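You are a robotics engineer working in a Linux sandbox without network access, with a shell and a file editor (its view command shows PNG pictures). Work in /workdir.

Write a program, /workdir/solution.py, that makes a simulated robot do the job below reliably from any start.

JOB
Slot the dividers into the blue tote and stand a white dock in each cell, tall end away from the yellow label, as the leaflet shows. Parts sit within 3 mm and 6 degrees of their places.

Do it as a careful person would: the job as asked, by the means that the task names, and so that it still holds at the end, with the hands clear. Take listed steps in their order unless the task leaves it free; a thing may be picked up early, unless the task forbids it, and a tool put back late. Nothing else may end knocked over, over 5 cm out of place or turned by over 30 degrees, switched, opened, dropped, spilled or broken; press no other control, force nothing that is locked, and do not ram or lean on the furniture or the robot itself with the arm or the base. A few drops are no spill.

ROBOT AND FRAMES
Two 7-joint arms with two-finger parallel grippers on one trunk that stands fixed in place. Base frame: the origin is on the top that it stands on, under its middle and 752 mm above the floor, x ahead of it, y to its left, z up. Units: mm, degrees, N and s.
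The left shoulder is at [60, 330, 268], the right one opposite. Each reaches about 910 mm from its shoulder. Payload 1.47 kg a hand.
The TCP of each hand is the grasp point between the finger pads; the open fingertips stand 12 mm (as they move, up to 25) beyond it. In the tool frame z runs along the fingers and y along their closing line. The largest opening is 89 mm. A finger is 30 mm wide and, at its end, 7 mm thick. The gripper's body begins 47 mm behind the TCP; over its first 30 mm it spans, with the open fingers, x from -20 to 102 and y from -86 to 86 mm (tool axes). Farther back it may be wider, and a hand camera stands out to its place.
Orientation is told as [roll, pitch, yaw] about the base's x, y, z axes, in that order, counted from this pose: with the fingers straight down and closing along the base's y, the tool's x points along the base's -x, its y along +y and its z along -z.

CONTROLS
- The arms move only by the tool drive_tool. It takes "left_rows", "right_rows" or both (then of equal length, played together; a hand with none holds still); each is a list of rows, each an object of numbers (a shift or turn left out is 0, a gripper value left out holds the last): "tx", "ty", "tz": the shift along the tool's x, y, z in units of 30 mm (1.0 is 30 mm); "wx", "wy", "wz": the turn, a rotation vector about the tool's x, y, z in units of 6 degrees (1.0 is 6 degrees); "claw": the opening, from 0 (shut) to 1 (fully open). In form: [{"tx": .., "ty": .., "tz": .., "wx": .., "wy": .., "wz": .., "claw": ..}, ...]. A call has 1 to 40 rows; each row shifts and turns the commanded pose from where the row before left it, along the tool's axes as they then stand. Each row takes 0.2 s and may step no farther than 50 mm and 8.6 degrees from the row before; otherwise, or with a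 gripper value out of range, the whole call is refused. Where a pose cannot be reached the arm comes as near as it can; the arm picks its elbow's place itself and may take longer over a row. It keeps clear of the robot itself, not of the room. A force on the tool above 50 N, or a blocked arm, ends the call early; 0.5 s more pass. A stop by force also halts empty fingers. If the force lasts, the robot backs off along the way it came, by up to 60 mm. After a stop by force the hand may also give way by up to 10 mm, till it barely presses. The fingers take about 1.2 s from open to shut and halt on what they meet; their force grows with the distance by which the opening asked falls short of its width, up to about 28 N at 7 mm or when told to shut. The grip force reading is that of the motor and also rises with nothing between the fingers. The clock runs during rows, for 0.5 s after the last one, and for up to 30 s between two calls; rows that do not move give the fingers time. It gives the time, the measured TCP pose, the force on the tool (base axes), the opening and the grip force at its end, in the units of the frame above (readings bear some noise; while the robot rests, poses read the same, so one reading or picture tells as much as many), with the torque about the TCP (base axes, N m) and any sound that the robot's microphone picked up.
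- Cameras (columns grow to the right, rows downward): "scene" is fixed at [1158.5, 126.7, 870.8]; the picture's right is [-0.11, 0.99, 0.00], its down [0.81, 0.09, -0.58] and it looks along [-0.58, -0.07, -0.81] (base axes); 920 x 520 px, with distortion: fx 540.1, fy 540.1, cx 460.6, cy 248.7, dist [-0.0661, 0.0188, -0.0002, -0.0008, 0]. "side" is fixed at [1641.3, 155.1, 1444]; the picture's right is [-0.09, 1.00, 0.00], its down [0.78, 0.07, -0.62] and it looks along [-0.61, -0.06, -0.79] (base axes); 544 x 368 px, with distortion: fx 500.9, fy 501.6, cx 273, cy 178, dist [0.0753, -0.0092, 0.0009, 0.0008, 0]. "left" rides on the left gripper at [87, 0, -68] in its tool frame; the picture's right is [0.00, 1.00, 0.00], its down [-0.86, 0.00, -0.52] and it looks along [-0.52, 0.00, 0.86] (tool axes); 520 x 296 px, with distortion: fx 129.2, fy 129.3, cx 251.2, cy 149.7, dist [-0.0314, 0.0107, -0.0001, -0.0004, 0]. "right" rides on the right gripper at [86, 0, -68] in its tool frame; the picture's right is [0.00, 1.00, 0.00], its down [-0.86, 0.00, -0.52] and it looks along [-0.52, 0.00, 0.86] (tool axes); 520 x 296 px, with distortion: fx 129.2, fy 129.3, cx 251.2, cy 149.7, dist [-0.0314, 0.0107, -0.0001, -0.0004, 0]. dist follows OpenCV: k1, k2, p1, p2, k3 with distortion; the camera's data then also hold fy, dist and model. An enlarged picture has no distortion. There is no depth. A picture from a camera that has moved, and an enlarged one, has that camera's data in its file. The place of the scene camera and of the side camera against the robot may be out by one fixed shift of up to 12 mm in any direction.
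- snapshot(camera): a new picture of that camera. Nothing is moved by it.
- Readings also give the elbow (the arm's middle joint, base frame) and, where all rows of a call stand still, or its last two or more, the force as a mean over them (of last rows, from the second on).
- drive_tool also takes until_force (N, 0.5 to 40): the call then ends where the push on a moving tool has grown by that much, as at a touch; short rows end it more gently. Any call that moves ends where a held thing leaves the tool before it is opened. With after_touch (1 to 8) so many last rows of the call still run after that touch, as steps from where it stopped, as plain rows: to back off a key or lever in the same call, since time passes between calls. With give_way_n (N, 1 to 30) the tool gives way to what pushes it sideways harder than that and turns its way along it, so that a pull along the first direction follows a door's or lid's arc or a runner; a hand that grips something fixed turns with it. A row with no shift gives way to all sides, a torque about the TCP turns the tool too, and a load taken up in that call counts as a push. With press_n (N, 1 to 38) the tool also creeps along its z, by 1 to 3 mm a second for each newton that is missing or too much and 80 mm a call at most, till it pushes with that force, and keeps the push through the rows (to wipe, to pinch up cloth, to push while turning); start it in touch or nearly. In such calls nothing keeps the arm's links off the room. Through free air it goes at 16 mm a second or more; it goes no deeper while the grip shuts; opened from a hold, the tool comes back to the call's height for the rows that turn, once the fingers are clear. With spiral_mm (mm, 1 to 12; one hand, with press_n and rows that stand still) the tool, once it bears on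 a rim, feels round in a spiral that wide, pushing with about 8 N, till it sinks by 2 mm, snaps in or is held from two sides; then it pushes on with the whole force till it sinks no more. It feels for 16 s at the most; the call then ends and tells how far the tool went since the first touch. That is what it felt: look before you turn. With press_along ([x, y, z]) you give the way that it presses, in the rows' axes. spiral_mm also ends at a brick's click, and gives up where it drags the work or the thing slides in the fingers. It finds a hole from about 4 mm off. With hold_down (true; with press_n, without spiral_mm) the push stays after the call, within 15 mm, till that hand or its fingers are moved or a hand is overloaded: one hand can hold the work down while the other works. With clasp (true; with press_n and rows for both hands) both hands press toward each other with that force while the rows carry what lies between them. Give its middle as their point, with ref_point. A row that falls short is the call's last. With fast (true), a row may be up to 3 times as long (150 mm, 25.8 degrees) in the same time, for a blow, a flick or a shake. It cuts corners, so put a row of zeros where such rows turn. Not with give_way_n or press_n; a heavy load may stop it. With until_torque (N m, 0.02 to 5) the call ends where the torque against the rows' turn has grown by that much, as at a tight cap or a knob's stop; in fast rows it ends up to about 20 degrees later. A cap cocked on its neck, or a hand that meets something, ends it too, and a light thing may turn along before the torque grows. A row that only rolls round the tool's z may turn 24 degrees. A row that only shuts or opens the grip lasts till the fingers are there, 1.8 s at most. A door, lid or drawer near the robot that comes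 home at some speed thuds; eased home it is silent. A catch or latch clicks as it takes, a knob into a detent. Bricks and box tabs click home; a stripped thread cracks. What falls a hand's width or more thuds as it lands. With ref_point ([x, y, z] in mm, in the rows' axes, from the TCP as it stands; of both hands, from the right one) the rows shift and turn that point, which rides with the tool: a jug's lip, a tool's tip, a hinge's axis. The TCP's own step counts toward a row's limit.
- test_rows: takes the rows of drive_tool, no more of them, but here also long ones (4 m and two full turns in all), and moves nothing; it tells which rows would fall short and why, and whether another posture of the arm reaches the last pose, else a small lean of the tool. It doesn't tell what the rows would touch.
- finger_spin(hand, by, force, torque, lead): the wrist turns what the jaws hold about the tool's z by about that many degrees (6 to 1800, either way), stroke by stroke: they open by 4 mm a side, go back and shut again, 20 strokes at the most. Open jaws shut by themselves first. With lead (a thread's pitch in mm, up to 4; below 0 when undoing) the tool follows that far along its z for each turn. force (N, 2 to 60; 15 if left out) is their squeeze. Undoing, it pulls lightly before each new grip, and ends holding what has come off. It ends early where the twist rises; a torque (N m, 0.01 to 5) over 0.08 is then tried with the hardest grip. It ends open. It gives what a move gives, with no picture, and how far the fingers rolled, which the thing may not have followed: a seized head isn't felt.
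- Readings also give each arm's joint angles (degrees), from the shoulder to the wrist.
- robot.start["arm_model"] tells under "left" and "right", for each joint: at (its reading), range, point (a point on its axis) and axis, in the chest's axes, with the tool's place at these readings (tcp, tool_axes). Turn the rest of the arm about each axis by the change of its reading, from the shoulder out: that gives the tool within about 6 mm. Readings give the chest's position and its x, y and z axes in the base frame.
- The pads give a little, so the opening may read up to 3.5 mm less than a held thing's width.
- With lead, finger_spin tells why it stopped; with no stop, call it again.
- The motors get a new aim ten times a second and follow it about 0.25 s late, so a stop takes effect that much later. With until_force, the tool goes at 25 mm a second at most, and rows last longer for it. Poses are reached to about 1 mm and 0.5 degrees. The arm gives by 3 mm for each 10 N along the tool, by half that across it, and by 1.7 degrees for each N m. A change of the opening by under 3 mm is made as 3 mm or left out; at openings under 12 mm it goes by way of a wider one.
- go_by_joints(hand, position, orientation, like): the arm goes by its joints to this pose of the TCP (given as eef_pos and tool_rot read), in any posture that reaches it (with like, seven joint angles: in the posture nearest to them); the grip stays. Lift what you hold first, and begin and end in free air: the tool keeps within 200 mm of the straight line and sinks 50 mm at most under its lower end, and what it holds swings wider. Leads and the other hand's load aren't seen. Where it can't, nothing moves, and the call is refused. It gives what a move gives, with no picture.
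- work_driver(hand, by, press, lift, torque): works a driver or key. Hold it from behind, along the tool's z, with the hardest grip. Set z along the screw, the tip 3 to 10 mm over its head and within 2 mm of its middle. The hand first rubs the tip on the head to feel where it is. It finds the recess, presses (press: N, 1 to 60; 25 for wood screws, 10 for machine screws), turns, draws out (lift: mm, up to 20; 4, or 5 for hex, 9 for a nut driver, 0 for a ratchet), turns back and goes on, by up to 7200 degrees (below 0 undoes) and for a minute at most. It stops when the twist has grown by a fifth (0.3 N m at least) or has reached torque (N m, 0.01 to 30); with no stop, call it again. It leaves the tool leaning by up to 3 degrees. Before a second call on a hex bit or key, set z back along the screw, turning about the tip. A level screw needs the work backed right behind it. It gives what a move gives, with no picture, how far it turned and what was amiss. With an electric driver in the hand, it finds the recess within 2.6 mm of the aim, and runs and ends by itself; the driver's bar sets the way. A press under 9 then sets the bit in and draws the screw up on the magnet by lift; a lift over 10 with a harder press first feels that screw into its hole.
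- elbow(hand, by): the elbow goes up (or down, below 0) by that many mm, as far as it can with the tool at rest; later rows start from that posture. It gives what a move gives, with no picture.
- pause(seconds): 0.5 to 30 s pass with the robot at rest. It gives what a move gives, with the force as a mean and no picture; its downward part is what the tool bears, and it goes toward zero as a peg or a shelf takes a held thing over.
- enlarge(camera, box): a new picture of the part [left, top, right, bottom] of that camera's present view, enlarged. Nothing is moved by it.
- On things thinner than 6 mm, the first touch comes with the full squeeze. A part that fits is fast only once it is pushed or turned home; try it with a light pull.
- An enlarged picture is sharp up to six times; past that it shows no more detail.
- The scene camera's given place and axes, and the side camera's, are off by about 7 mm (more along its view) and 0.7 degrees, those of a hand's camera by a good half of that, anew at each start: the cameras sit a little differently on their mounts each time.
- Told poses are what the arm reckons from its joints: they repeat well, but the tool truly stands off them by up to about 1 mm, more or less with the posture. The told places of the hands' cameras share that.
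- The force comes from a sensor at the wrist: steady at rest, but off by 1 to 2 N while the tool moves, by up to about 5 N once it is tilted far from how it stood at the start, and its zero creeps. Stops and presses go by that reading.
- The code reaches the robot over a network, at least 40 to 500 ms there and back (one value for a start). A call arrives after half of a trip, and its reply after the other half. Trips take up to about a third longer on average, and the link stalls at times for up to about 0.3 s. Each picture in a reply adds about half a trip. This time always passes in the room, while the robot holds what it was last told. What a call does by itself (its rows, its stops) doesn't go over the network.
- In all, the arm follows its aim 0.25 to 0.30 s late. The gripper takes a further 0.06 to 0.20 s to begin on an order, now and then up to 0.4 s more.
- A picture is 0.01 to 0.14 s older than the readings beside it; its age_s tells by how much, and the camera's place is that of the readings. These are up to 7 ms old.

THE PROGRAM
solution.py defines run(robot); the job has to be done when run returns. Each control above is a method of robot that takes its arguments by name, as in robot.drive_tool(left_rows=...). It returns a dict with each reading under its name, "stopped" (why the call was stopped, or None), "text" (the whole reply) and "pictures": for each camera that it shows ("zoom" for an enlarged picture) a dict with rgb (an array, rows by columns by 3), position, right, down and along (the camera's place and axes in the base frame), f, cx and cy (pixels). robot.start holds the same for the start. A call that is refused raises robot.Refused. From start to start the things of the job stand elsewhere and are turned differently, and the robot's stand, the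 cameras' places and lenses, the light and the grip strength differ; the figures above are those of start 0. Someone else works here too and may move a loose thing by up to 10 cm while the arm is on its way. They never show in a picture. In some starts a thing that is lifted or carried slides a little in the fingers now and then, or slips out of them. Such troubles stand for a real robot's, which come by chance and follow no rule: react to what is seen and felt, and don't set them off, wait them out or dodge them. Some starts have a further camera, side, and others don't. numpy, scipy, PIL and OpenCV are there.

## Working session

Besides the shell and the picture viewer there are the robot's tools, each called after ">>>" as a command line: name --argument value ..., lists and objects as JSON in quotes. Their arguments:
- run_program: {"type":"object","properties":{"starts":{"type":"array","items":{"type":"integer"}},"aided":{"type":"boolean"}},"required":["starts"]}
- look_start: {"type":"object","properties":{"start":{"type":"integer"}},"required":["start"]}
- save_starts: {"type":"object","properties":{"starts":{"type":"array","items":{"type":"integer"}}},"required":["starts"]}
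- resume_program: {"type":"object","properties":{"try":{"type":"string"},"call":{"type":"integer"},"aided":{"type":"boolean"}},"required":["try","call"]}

Start 0 reads:
t: 0.0
left_eef_pos: [454.5, 397.4, 264.8]
left_tool_rot: [0.0, 0.1, -0.1]
left_wrist_force: [0.0, 0.0, 0.0]
left_wrist_torque: [0.0, 0.0, 0.0]
left_opening: 88.9
left_finger_force: 0.1
left_joint angles: [-27.1, -15.1, 15.7, 125.9, 4.4, 68.8, 166.5]
left_elbow: [42.0, 304.8, 564.1]
right_eef_pos: [433.8, -329.8, 265.2]
right_tool_rot: [0.0, 0.0, 0.0]
right_wrist_force: [0.0, 0.0, 0.0]
right_wrist_torque: [0.0, 0.0, 0.0]
right_opening: 88.9
right_finger_force: 0.0
right_joint angles: [49.7, -27.9, -42.0, 129.9, -19.1, 72.5, -162.8]
right_elbow: [21.1, -431.0, 544.9]
chest position: [-0.1, 0.1, 268.1]
chest axes: [[1.0, 0.0, 0.0], [0.0, 1.0, 0.0], [0.0, 0.0, 1.0]]
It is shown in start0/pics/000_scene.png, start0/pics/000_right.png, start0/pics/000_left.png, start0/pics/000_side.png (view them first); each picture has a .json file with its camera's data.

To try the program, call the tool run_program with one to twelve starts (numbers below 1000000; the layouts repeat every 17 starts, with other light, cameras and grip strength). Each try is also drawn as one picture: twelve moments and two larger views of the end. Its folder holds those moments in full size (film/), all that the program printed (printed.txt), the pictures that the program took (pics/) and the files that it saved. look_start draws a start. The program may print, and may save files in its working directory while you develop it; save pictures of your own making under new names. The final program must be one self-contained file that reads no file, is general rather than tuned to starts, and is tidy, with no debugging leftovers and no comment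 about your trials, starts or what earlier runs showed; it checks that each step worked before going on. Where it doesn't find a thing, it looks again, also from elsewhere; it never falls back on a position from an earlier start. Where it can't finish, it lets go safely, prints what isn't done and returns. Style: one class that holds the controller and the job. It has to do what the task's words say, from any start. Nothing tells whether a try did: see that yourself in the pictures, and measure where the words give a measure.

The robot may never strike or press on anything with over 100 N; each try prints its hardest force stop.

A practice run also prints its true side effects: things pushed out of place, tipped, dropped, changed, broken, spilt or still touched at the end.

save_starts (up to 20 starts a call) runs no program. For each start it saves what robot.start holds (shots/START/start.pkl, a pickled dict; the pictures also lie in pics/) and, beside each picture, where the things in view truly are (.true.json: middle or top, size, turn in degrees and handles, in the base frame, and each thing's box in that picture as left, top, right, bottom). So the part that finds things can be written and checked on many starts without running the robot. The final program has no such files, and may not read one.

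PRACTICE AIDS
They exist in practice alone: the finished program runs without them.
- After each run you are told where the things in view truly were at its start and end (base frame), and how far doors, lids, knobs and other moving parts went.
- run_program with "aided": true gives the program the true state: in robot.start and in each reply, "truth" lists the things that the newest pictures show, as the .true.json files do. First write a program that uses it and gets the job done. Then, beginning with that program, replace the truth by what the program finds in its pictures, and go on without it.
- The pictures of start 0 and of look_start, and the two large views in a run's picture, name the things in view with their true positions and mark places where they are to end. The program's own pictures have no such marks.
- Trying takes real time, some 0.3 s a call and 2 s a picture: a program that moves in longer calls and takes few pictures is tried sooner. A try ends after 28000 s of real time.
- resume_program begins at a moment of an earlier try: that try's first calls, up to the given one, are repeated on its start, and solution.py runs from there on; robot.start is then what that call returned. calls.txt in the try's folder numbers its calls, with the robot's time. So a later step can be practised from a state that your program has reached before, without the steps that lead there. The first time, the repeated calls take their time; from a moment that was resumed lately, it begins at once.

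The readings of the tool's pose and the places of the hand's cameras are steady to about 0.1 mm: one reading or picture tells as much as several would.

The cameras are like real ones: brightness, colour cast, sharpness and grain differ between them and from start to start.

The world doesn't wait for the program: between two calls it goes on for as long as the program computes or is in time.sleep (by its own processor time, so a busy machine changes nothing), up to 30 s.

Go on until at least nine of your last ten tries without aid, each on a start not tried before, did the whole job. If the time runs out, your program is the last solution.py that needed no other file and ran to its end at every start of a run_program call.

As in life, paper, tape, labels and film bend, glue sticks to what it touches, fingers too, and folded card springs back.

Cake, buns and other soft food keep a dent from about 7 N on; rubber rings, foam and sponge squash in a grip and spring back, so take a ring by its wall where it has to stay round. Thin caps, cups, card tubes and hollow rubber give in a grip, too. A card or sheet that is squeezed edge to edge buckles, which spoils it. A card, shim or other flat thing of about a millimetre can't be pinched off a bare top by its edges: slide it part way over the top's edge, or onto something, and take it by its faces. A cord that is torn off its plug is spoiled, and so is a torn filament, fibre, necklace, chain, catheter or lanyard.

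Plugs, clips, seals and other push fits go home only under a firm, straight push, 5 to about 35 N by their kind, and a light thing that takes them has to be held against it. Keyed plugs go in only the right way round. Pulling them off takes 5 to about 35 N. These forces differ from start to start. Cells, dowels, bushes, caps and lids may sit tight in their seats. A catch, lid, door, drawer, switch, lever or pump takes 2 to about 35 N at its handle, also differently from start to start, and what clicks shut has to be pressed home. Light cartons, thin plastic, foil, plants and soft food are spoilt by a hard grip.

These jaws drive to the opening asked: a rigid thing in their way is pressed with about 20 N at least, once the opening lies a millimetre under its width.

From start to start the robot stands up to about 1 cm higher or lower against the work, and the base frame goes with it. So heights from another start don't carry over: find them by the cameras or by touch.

```bash
cd /workdir && ls -laR . | head -60 && cat start0/pics/*.json | head -150
```

```text
.:
total 16
drwxr-xr-x  4 agent agent 4096 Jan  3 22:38 .
drwxr-xr-x 22 root  root  4096 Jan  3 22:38 ..
drwxr-xr-x  2 agent agent 4096 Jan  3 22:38 pics
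drwxr-xr-x  3 agent agent 4096 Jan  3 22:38 start0

./pics:
total 8
drwxr-xr-x 2 agent agent 4096 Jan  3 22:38 .
drwxr-xr-x 4 agent agent 4096 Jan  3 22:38 ..

./start0:
total 12
drwxr-xr-x 3 agent agent 4096 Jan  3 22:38 .
drwxr-xr-x 4 agent agent 4096 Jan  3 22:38 ..
drwxr-xr-x 2 agent agent 4096 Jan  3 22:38 pics

./start0/pics:
total 1464
drwxr-xr-x 2 agent agent   4096 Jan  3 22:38 .
drwxr-xr-x 3 agent agent   4096 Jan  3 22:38 ..
-rw-r--r-- 1 agent agent    273 Jan  1  1970 000_left.json
-rw-r--r-- 1 agent agent 241613 Jan  1  1970 000_left.png
-rw-r--r-- 1 agent agent    272 Jan  1  1970 000_right.json
-rw-r--r-- 1 agent agent 237236 Jan  1  1970 000_right.png
-rw-r--r-- 1 agent agent    275 Jan  1  1970 000_scene.json
-rw-r--r-- 1 agent agent 672231 Jan  1  1970 000_scene.png
-rw-r--r-- 1 agent agent    272 Jan  1  1970 000_side.json
-rw-r--r-- 1 agent agent 319073 Jan  1  1970 000_side.png
{"position": [367.3, 397.0, 331.6], "right": [0.0025, 1.0, 0.0008], "down": [0.8563, -0.0025, 0.5165], "along": [0.5165, -0.0006, -0.8563], "f": 129.2, "cx": 251.2, "cy": 149.7, "fy": 129.3, "dist": [-0.0314, 0.0107, -0.0001, -0.0004, 0], "model": "radial", "age_s": 0.099}{"position": [347.3, -330.5, 333.3], "right": [0.0011, 1.0, 0.0015], "down": [0.8558, -0.0017, 0.5174], "along": [0.5174, 0.0006, -0.8558], "f": 129.2, "cx": 251.2, "cy": 149.7, "fy": 129.3, "dist": [-0.0314, 0.0107, -0.0001, -0.0004, 0], "model": "radial", "age_s": 0.11}{"position": [1158.5, 126.7, 870.8], "right": [-0.1143, 0.9934, 0.0], "down": [0.8084, 0.093, -0.5812], "along": [-0.5774, -0.0664, -0.8137], "f": 540.1, "cx": 460.6, "cy": 248.7, "fy": 540.1, "dist": [-0.0661, 0.0188, -0.0002, -0.0008, 0], "model": "radial", "age_s": 0.085}{"position": [1641.3, 155.1, 1444.0], "right": [-0.094, 0.9956, 0.0],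 "down": [0.7845, 0.0741, -0.6157], "along": [-0.613, -0.0579, -0.788], "f": 500.9, "cx": 273.0, "cy": 178.0, "fy": 501.6, "dist": [0.0753, -0.0092, 0.0009, 0.0008, 0], "model": "radial", "age_s": 0.105}
```

View /workdir/start0/pics/000_scene.png

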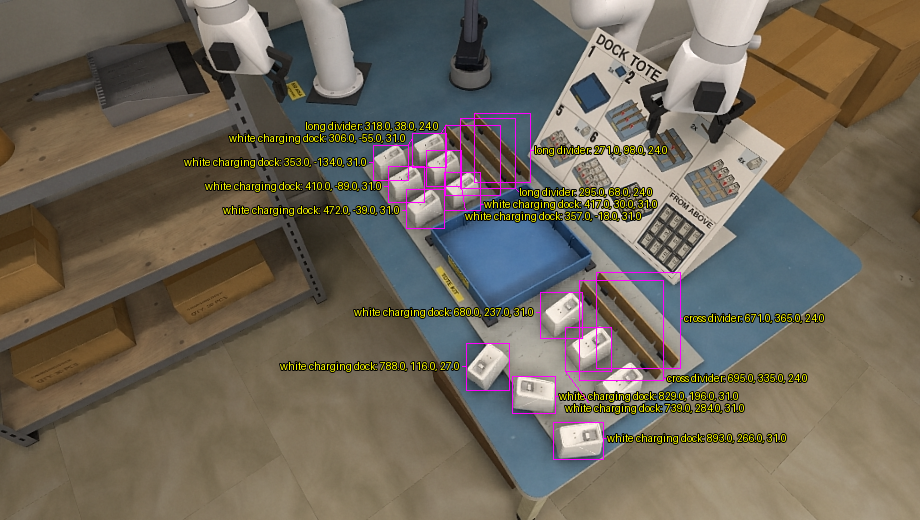

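View /workdir/start0/pics/000_right.png

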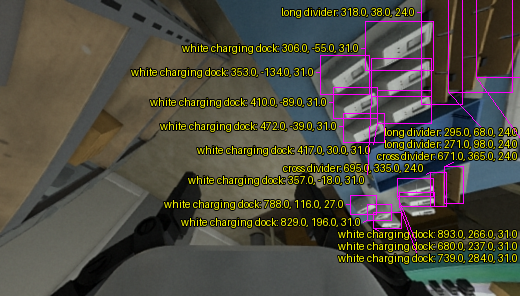

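View /workdir/start0/pics/000_left.png

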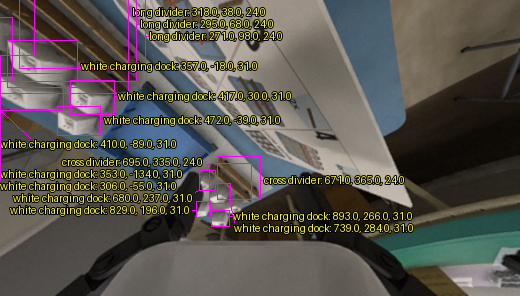

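View /workdir/start0/pics/000_side.png

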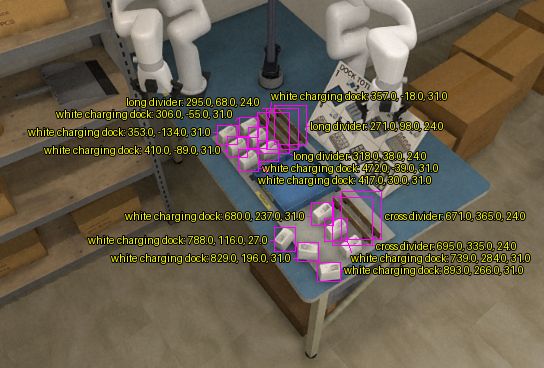

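>>> save_starts --starts '[0,1,2,3,4,5,6,7,8,9,10,11,12,13,14,15,16]'

```text
shots/0: start.pkl, pics/000_scene.true.json, pics/000_right.true.json, pics/000_left.true.json, pics/000_side.true.json
shots/1: start.pkl, pics/000_scene.true.json, pics/000_right.true.json, pics/000_left.true.json, pics/000_side.true.json
shots/2: start.pkl, pics/000_scene.true.json, pics/000_right.true.json, pics/000_left.true.json, pics/000_side.true.json
shots/3: start.pkl, pics/000_scene.true.json, pics/000_right.true.json, pics/000_left.true.json, pics/000_side.true.json
shots/4: start.pkl, pics/000_scene.true.json, pics/000_right.true.json, pics/000_left.true.json, pics/000_side.true.json
shots/5: start.pkl, pics/000_scene.true.json, pics/000_right.true.json, pics/000_left.true.json, pics/000_side.true.json
shots/6: start.pkl, pics/000_scene.true.json, pics/000_right.true.json, pics/000_left.true.json, pics/000_side.true.json
shots/7: start.pkl, pics/000_scene.true.json, pics/000_right.true.json, pics/000_left.true.json, pics/000_side.true.json
shots/8: start.pkl, pics/000_scene.true.json, pics/000_right.true.json, pics/000_left.true.json, pics/000_side.true.json
shots/9: start.pkl, pics/000_scene.true.json, pics/000_right.true.json, pics/000_left.true.json, pics/000_side.true.json
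shots/10: start.pkl, pics/000_scene.true.json, pics/000_right.true.json, pics/000_left.true.json, pics/000_side.true.json
shots/11: start.pkl, pics/000_scene.true.json, pics/000_right.true.json, pics/000_left.true.json, pics/000_side.true.json
shots/12: start.pkl, pics/000_scene.true.json, pics/000_right.true.json, pics/000_left.true.json, pics/000_side.true.json
shots/13: start.pkl, pics/000_scene.true.json, pics/000_right.true.json, pics/000_left.true.json, pics/000_side.true.json
shots/14: start.pkl, pics/000_scene.true.json, pics/000_right.true.json, pics/000_left.true.json, pics/000_side.true.json
shots/15: start.pkl, pics/000_scene.true.json, pics/000_right.true.json, pics/000_left.true.json, pics/000_side.true.json
shots/16: start.pkl, pics/000_scene.true.json, pics/000_right.true.json, pics/000_left.true.json, pics/000_side.true.json
```

```bash
cd /workdir && nproc && free -g && python3 -c "
import cv2, numpy, scipy, sys; print(cv2.__version__, numpy.__version__, scipy.__version__, sys.version)"; pip list 2>/dev/null | head -80
```

```text
2
               total        used        free      shared  buff/cache   available
Mem:               3           0           3           0           0           3
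Swap:              0           0           0
4.12.0 2.3.5 1.16.1 3.13.15 (main, Aug  5 2026, 12:25:43) [GCC 15.3.0]
```

```bash
cd /workdir && ls shots/0 shots/0/pics && cat shots/0/pics/000_scene.true.json && python3 -c "
import pickle
d=pickle.load(open('shots/0/start.pkl','rb'))
for k,v in d.items():
    if k=='pictures':
        for c,p in v.items():
            print(c,{a:(b if a!='rgb' else b.shape) for a,b in p.items()})
    else: print(k,':',v)
"
```

```text
shots/0:
pics
start.pkl

shots/0/pics:
000_left.json
000_left.png
000_left.true.json
000_right.json
000_right.png
000_right.true.json
000_scene.json
000_scene.png
000_scene.true.json
000_side.json
000_side.png
000_side.true.json
{"time_s": 0.0, "things": [{"name": "long divider", "centre": [318.0, 38.0, 24.0], "size": [217.0, 2.0, 34.0], "yaw": 38.0, "tilt": 0, "foot_top_z": [7.0, 41.0], "box": [445, 125, 500, 195]}, {"name": "long divider", "centre": [295.0, 68.0, 24.0], "size": [217.0, 2.0, 34.0], "yaw": 38.0, "tilt": 0, "foot_top_z": [7.0, 41.0], "box": [460, 118, 515, 188]}, {"name": "long divider", "centre": [271.0, 98.0, 24.0], "size": [217.0, 2.0, 34.0], "yaw": 38.0, "tilt": 0, "foot_top_z": [7.0, 41.0], "box": [474, 113, 530, 182]}, {"name": "cross divider", "centre": [695.0, 335.0, 24.0], "size": [202.0, 2.0, 34.0], "yaw": 38.0, "tilt": 180, "foot_top_z": [7.0, 41.0], "box": [579, 280, 663, 380]}, {"name": "cross divider", "centre": [671.0, 365.0, 24.0], "size": [202.0, 2.0, 34.0], "yaw": 38.0, "tilt": 180, "foot_top_z": [7.0, 41.0], "box": [596, 272, 680, 368]}, {"name": "white charging dock", "centre": [472.0, -39.0, 31.0], "size": [44.0, 66.0, 48.0], "yaw": 43.0, "tilt": 0, "foot_top_z": [7.0, 55.0], "box": [406, 189, 444, 228]}, {"name": "white charging dock", "centre": [410.0, -89.0, 31.0], "size":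 [44.0, 66.0, 48.0], "yaw": 38.0, "tilt": 0, "foot_top_z": [7.0, 55.0], "box": [388, 166, 424, 202]}, {"name": "white charging dock", "centre": [353.0, -134.0, 31.0], "size": [44.0, 66.0, 48.0], "yaw": 42.0, "tilt": 0, "foot_top_z": [7.0, 55.0], "box": [373, 145, 408, 180]}, {"name": "white charging dock", "centre": [417.0, 30.0, 31.0], "size": [44.0, 66.0, 48.0], "yaw": 42.0, "tilt": 0, "foot_top_z": [7.0, 55.0], "box": [444, 172, 480, 210]}, {"name": "white charging dock", "centre": [357.0, -18.0, 31.0], "size": [44.0, 66.0, 48.0], "yaw": 40.0, "tilt": 0, "foot_top_z": [7.0, 55.0], "box": [426, 150, 461, 186]}, {"name": "white charging dock", "centre": [306.0, -55.0, 31.0], "size": [44.0, 66.0, 48.0], "yaw": 34.0, "tilt": 0, "foot_top_z": [7.0, 55.0], "box": [412, 133, 446, 167]}, {"name": "white charging dock", "centre": [788.0, 116.0, 27.0], "size": [44.0, 66.0, 48.0], "yaw": -122.0, "tilt": 10, "foot_top_z": [-3.0, 57.0], "box": [466, 343, 509, 390]}, {"name": "white charging dock", "centre": [829.0, 196.0, 31.0], "size": [44.0, 66.0, 48.0], "yaw": 180.0, "tilt": 0, "foot_top_z": [7.0, 55.0], "box": [512, 376, 555, 413]}, {"name": "white charging dock", "centre": [893.0, 266.0, 31.0], "size": [44.0, 66.0, 48.0], "yaw": 12.0, "tilt": 0, "foot_top_z": [7.0, 55.0], "box": [553, 422, 603, 459]}, {"name": "white charging dock", "centre": [680.0, 237.0, 31.0], "size": [44.0, 66.0, 48.0], "yaw": 42.0, "tilt": 0, "foot_top_z": [7.0, 55.0], "box": [540, 292, 582, 338]}, {"name": "white charging dock", "centre": [739.0, 284.0, 31.0], "size": [44.0, 66.0, 48.0], "yaw": 36.0, "tilt": 0, "foot_top_z": [7.0, 55.0], "box": [565, 327, 611, 371]}]}stopped : None
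text : t: 0.0
left_eef_pos: [454.5, 397.4, 264.8]
left_tool_rot: [0.0, 0.1, -0.1]
left_wrist_force: [0.0, 0.0, 0.0]
left_wrist_torque: [0.0, 0.0, 0.0]
left_opening: 88.9
left_finger_force: 0.1
left_joint angles: [-27.1, -15.1, 15.7, 125.9, 4.4, 68.8, 166.5]
left_elbow: [42.0, 304.8, 564.1]
right_eef_pos: [433.8, -329.8, 265.2]
right_tool_rot: [0.0, 0.0, 0.0]
right_wrist_force: [0.0, 0.0, 0.0]
right_wrist_torque: [0.0, 0.0, 0.0]
right_opening: 88.9
right_finger_force: 0.0
right_joint angles: [49.7, -27.9, -42.0, 129.9, -19.1, 72.5, -162.8]
right_elbow: [21.1, -431.0, 544.9]
chest position: [-0.1, 0.1, 268.1]
chest axes: [[1.0, 0.0, 0.0], [0.0, 1.0, 0.0], [0.0, 0.0, 1.0]]
t : 0.0
left_eef_pos : [454.5, 397.4, 264.8]
left_tool_rot : [0.0, 0.1, -0.1]
left_wrist_force : [0.0, 0.0, 0.0]
left_wrist_torque : [0.0, 0.0, 0.0]
left_opening : 88.9
left_finger_force : 0.1
left_joint angles : [-27.1, -15.1, 15.7, 125.9, 4.4, 68.8, 166.5]
left_elbow : [42.0, 304.8, 564.1]
right_eef_pos : [433.8, -329.8, 265.2]
right_tool_rot : [0.0, 0.0, 0.0]
right_wrist_force : [0.0, 0.0, 0.0]
right_wrist_torque : [0.0, 0.0, 0.0]
right_opening : 88.9
right_finger_force : 0.0
right_joint angles : [49.7, -27.9, -42.0, 129.9, -19.1, 72.5, -162.8]
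right_elbow : [21.1, -431.0, 544.9]
chest position : [-0.1, 0.1, 268.1]
chest axes : [[1.0, 0.0, 0.0], [0.0, 1.0, 0.0], [0.0, 0.0, 1.0]]
scene {'position': array([1158.5,  126.7,  870.8]), 'right': array([-0.1143,  0.9934,  0.    ]), 'down': array([ 0.8084,  0.093 , -0.5812]), 'along': array([-0.5774, -0.0664, -0.8137]), 'f': 540.1, 'cx': 460.6, 'cy': 248.7, 'fy': 540.1, 'dist': array([-0.0661,  0.0188, -0.0002, -0.0008,  0.    ]), 'model': 'radial', 'age_s': 0.085, 'rgb': (520, 920, 3)}
right {'position': array([ 347.3, -330.5,  333.3]), 'right': array([0.0011, 1.    , 0.0015]), 'down': array([ 0.8558, -0.0017,  0.5174]), 'along': array([ 5.174e-01,  6.000e-04, -8.558e-01]), 'f': 129.2, 'cx': 251.2, 'cy': 149.7, 'fy': 129.3, 'dist': array([-0.0314,  0.0107, -0.0001, -0.0004,  0.    ]), 'model': 'radial', 'age_s': 0.11, 'rgb': (296, 520, 3)}
left {'position': array([367.3, 397. , 331.6]), 'right': array([2.5e-03, 1.0e+00, 8.0e-04]), 'down': array([ 0.8563, -0.0025,  0.5165]), 'along': array([ 5.165e-01, -6.000e-04, -8.563e-01]), 'f': 129.2, 'cx': 251.2, 'cy': 149.7, 'fy': 129.3, 'dist': array([-0.0314,  0.0107, -0.0001, -0.0004,  0.    ]), 'model': 'radial', 'age_s': 0.099, 'rgb': (296, 520, 3)}
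side {'position': array([1641.3,  155.1, 1444. ]), 'right': array([-0.094 ,  0.9956,  0.    ]), 'down': array([ 0.7845,  0.0741, -0.6157]), 'along': array([-0.613 , -0.0579, -0.788 ]), 'f': 500.9, 'cx': 273.0, 'cy': 178.0, 'fy': 501.6, 'dist': array([ 0.0753, -0.0092,  0.0009,  0.0008,  0.    ]), 'model': 'radial', 'age_s': 0.105, 'rgb': (368, 544, 3)}
arm_model : {'left': {'at': [-27.08, -15.09, 15.75, 125.92, 4.35, 68.77, 166.46], 'range': [[-175.0, 175.0], [-116.0, 118.0], [-175.0, 175.0], [-3.0, 181.0], [-175.0, 175.0], [-95.0, 178.0], [-175.0, 175.0]], 'point': [[60.0, 330.0, 0.0], [60.0, 330.0, 0.0], [-7.9, 295.3, 282.9], [42.0, 304.8, 296.1], [381.0, 379.8, 243.6], [381.0, 379.8, 243.6], [454.8, 397.4, 146.5]], 'axis': [[0.0, 0.0, -1.0], [-0.4553, 0.8903, 0.0], [0.2317, 0.1185, -0.9655], [-0.2049, 0.9762, 0.0706], [-0.9061, -0.2165, 0.3635], [-0.2324, 0.9726, -0.0001], [0.0015, 0.0004, 1.0]], 'slides': [False, False, False, False, False, False, False], 'tcp': [454.6, 397.3, -3.3], 'tool_axes': [[-1.0, 0.0017, 0.0015], [0.0017, 1.0, -0.0004], [-0.0015, -0.0004, -1.0]]}, 'right': {'at': [49.73, -27.86, -42.03, 129.89, -19.12, 72.52, -162.84], 'range': [[-175.0, 175.0], [-116.0, 118.0], [-175.0, 175.0], [-3.0, 181.0], [-175.0, 175.0], [-95.0, 178.0], [-175.0, 175.0]], 'point': [[60.0, -330.0, 0.0], [60.0, -330.0, 0.0], [-28.5, -434.5, 259.1], [20.6, -430.9, 277.3], [361.3, -352.4, 244.2], [361.3, -352.4, 244.2], [433.9, -330.0, 147.1]], 'axis': [[0.0, 0.0, 1.0], [-0.763, 0.6464, 0.0], [-0.3021, -0.3566, 0.8841], [-0.1842, 0.9317, 0.3129], [0.9114, 0.2812, -0.3006], [-0.2947, 0.9556, 0.0005], [-0.0004, 0.0004, -1.0]], 'slides': [False, False, False, False, False, False, False], 'tcp': [433.8, -329.9, -2.7], 'tool_axes': [[-1.0, 0.0004, 0.0004], [0.0004, 1.0, 0.0004],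 [-0.0004, 0.0004, -1.0]]}}
```

View /workdir/shots/0/pics/000_scene.png

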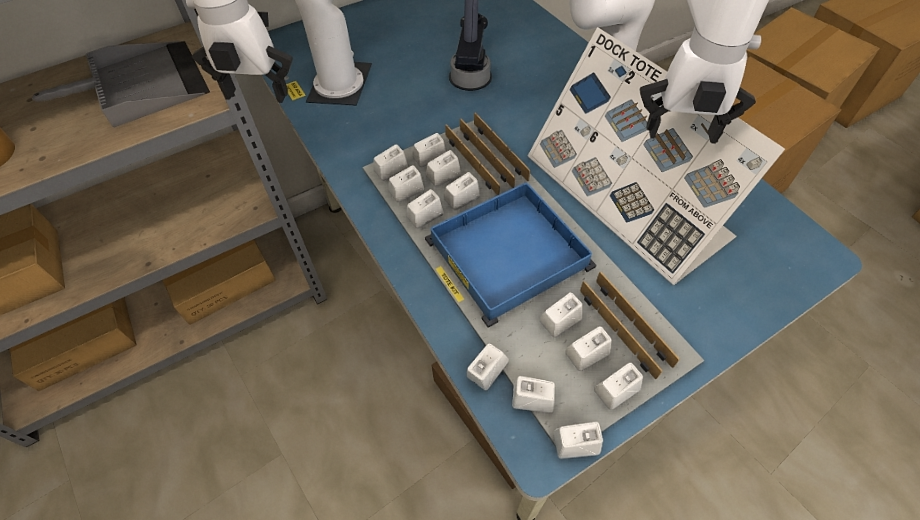

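```bash
cd /workdir && mkdir -p v && python3 -c "
import cv2, numpy as np
for k in range(0,17,4):
    ims=[cv2.imread(f'shots/{i}/pics/000_scene.png') for i in range(k+1,min(k+5,17))]
    if not ims: break
    ims=[cv2.resize(i,(920,520)) if i.shape[:2]!=(520,920) else i for i in ims]
    cv2.imwrite(f'v/m{k}.png',np.vstack([np.hstack(ims[:2]),np.hstack(ims[2:])]))
import pickle
for i in range(17):
    d=pickle.load(open(f'shots/{i}/start.pkl','rb'))
    print(i,d['left_eef_pos'],d['right_eef_pos'],[(c,p['rgb'].shape,p['f'],p['position'].tolist()) for c,p in d['pictures'].items() if c in ('scene','side')], d['pictures']['left']['f'], d['pictures']['left']['rgb'].shape)
"
```

```text
0 [454.5, 397.4, 264.8] [433.8, -329.8, 265.2] [('scene', (520, 920, 3), 540.1, [1158.5, 126.7, 870.8]), ('side', (368, 544, 3), 500.9, [1641.3, 155.1, 1444.0])] 129.2 (296, 520, 3)
1 [343.7, 364.9, 340.6] [461.7, 31.4, 326.3] [('scene', (520, 920, 3), 575.6, [1160.3, 588.7, 724.3]), ('side', (368, 544, 3), 500.9, [1855.9, 455.6, 1174.1])] 129.2 (296, 520, 3)
2 [370.2, 467.4, 351.1] [569.6, -35.4, 268.0] [('scene', (520, 920, 3), 554.6, [1196.9, 465.4, 753.3]), ('side', (368, 544, 3), 500.9, [1723.8, 655.6, 1251.9])] 129.2 (296, 520, 3)
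3 [463.0, -0.8, 285.4] [408.0, -336.2, 302.3] [('scene', (520, 920, 3), 646.2, [1125.1, -691.2, 676.0]), ('side', (368, 544, 3), 500.9, [1635.9, -1050.4, 1091.4])] 129.2 (296, 520, 3)
4 [436.1, 469.6, 273.1] [462.8, 20.4, 303.5] [('scene', (520, 920, 3), 677.2, [1484.2, 170.4, 1016.8]), ('side', (368, 544, 3), 500.9, [1802.8, 657.4, 1153.3])] 129.2 (296, 520, 3)
5 [322.5, 221.4, 284.2] [433.7, -330.9, 284.1] [('scene', (520, 920, 3), 592.8, [1339.4, 313.3, 625.3]), ('side', (368, 544, 3), 500.9, [2030.0, -16.3, 999.8])] 129.2 (296, 520, 3)
6 [456.5, 416.3, 328.6] [665.2, -330.4, 216.1] [('scene', (520, 920, 3), 594.6, [1227.6, 123.2, 830.7]), ('side', (368, 544, 3), 500.9, [1739.3, 143.8, 1378.6])] 129.2 (296, 520, 3)
7 [436.9, 394.3, 298.0] [492.8, -10.7, 318.7] [('scene', (520, 920, 3), 618.2, [1276.8, 310.7, 746.8]), ('side', (368, 544, 3), 500.9, [1677.8, 848.6, 1232.3])] 129.2 (296, 520, 3)
8 [355.3, 296.9, 341.1] [665.2, -330.1, 216.3] [('scene', (520, 920, 3), 561.6, [535.0, -405.0, 900.1]), ('side', (368, 544, 3), 421.8, [1362.2, 269.7, 734.4])] 129.2 (296, 520, 3)
9 [451.7, 285.4, 268.5] [377.7, -102.9, 325.3] [('scene', (520, 920, 3), 542.8, [928.8, 541.4, 810.9]), ('side', (368, 544, 3), 399.7, [782.4, -711.5, 619.6])] 129.2 (296, 520, 3)
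10 [398.8, 375.7, 305.4] [461.5, 33.9, 281.9] [('scene', (520, 920, 3), 551.0, [1092.6, 469.8, 772.0]), ('side', (368, 544, 3), 500.9, [1720.1, 293.0, 1276.0])] 129.2 (296, 520, 3)
11 [441.3, 312.8, 256.4] [459.1, -55.6, 253.8] [('scene', (520, 920, 3), 677.2, [1415.3, 504.0, 1030.6]), ('side', (368, 544, 3), 500.9, [2034.4, 195.8, 966.1])] 129.2 (296, 520, 3)
12 [354.3, 298.4, 356.5] [463.0, -8.0, 339.6] [('scene', (520, 920, 3), 677.2, [1471.1, 267.4, 1008.8]), ('side', (368, 544, 3), 358.7, [925.3, 584.9, 856.2])] 129.2 (296, 520, 3)
13 [444.9, 447.8, 281.7] [390.3, -29.7, 320.5] [('scene', (520, 920, 3), 599.2, [1136.3, 365.6, 877.6]), ('side', (368, 544, 3), 500.9, [1603.6, 515.5, 1444.7])] 129.2 (296, 520, 3)
14 [376.1, 477.3, 344.8] [492.1, 5.2, 247.8] [('scene', (520, 920, 3), 585.1, [1254.4, 526.6, 599.7]), ('side', (368, 544, 3), 500.9, [1701.2, 713.8, 1216.3])] 129.2 (296, 520, 3)
15 [459.2, 385.2, 280.0] [462.2, 15.4, 299.3] [('scene', (520, 920, 3), 621.3, [1272.2, 508.4, 666.2]), ('side', (368, 544, 3), 500.9, [1719.5, 258.3, 1390.9])] 129.2 (296, 520, 3)
16 [392.1, 246.0, 318.0] [381.0, -92.6, 295.7] [('scene', (520, 920, 3), 585.0, [643.8, 896.4, 610.1]), ('side', (368, 544, 3), 500.9, [1194.9, 1416.6, 1005.7])] 129.2 (296, 520, 3)
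```

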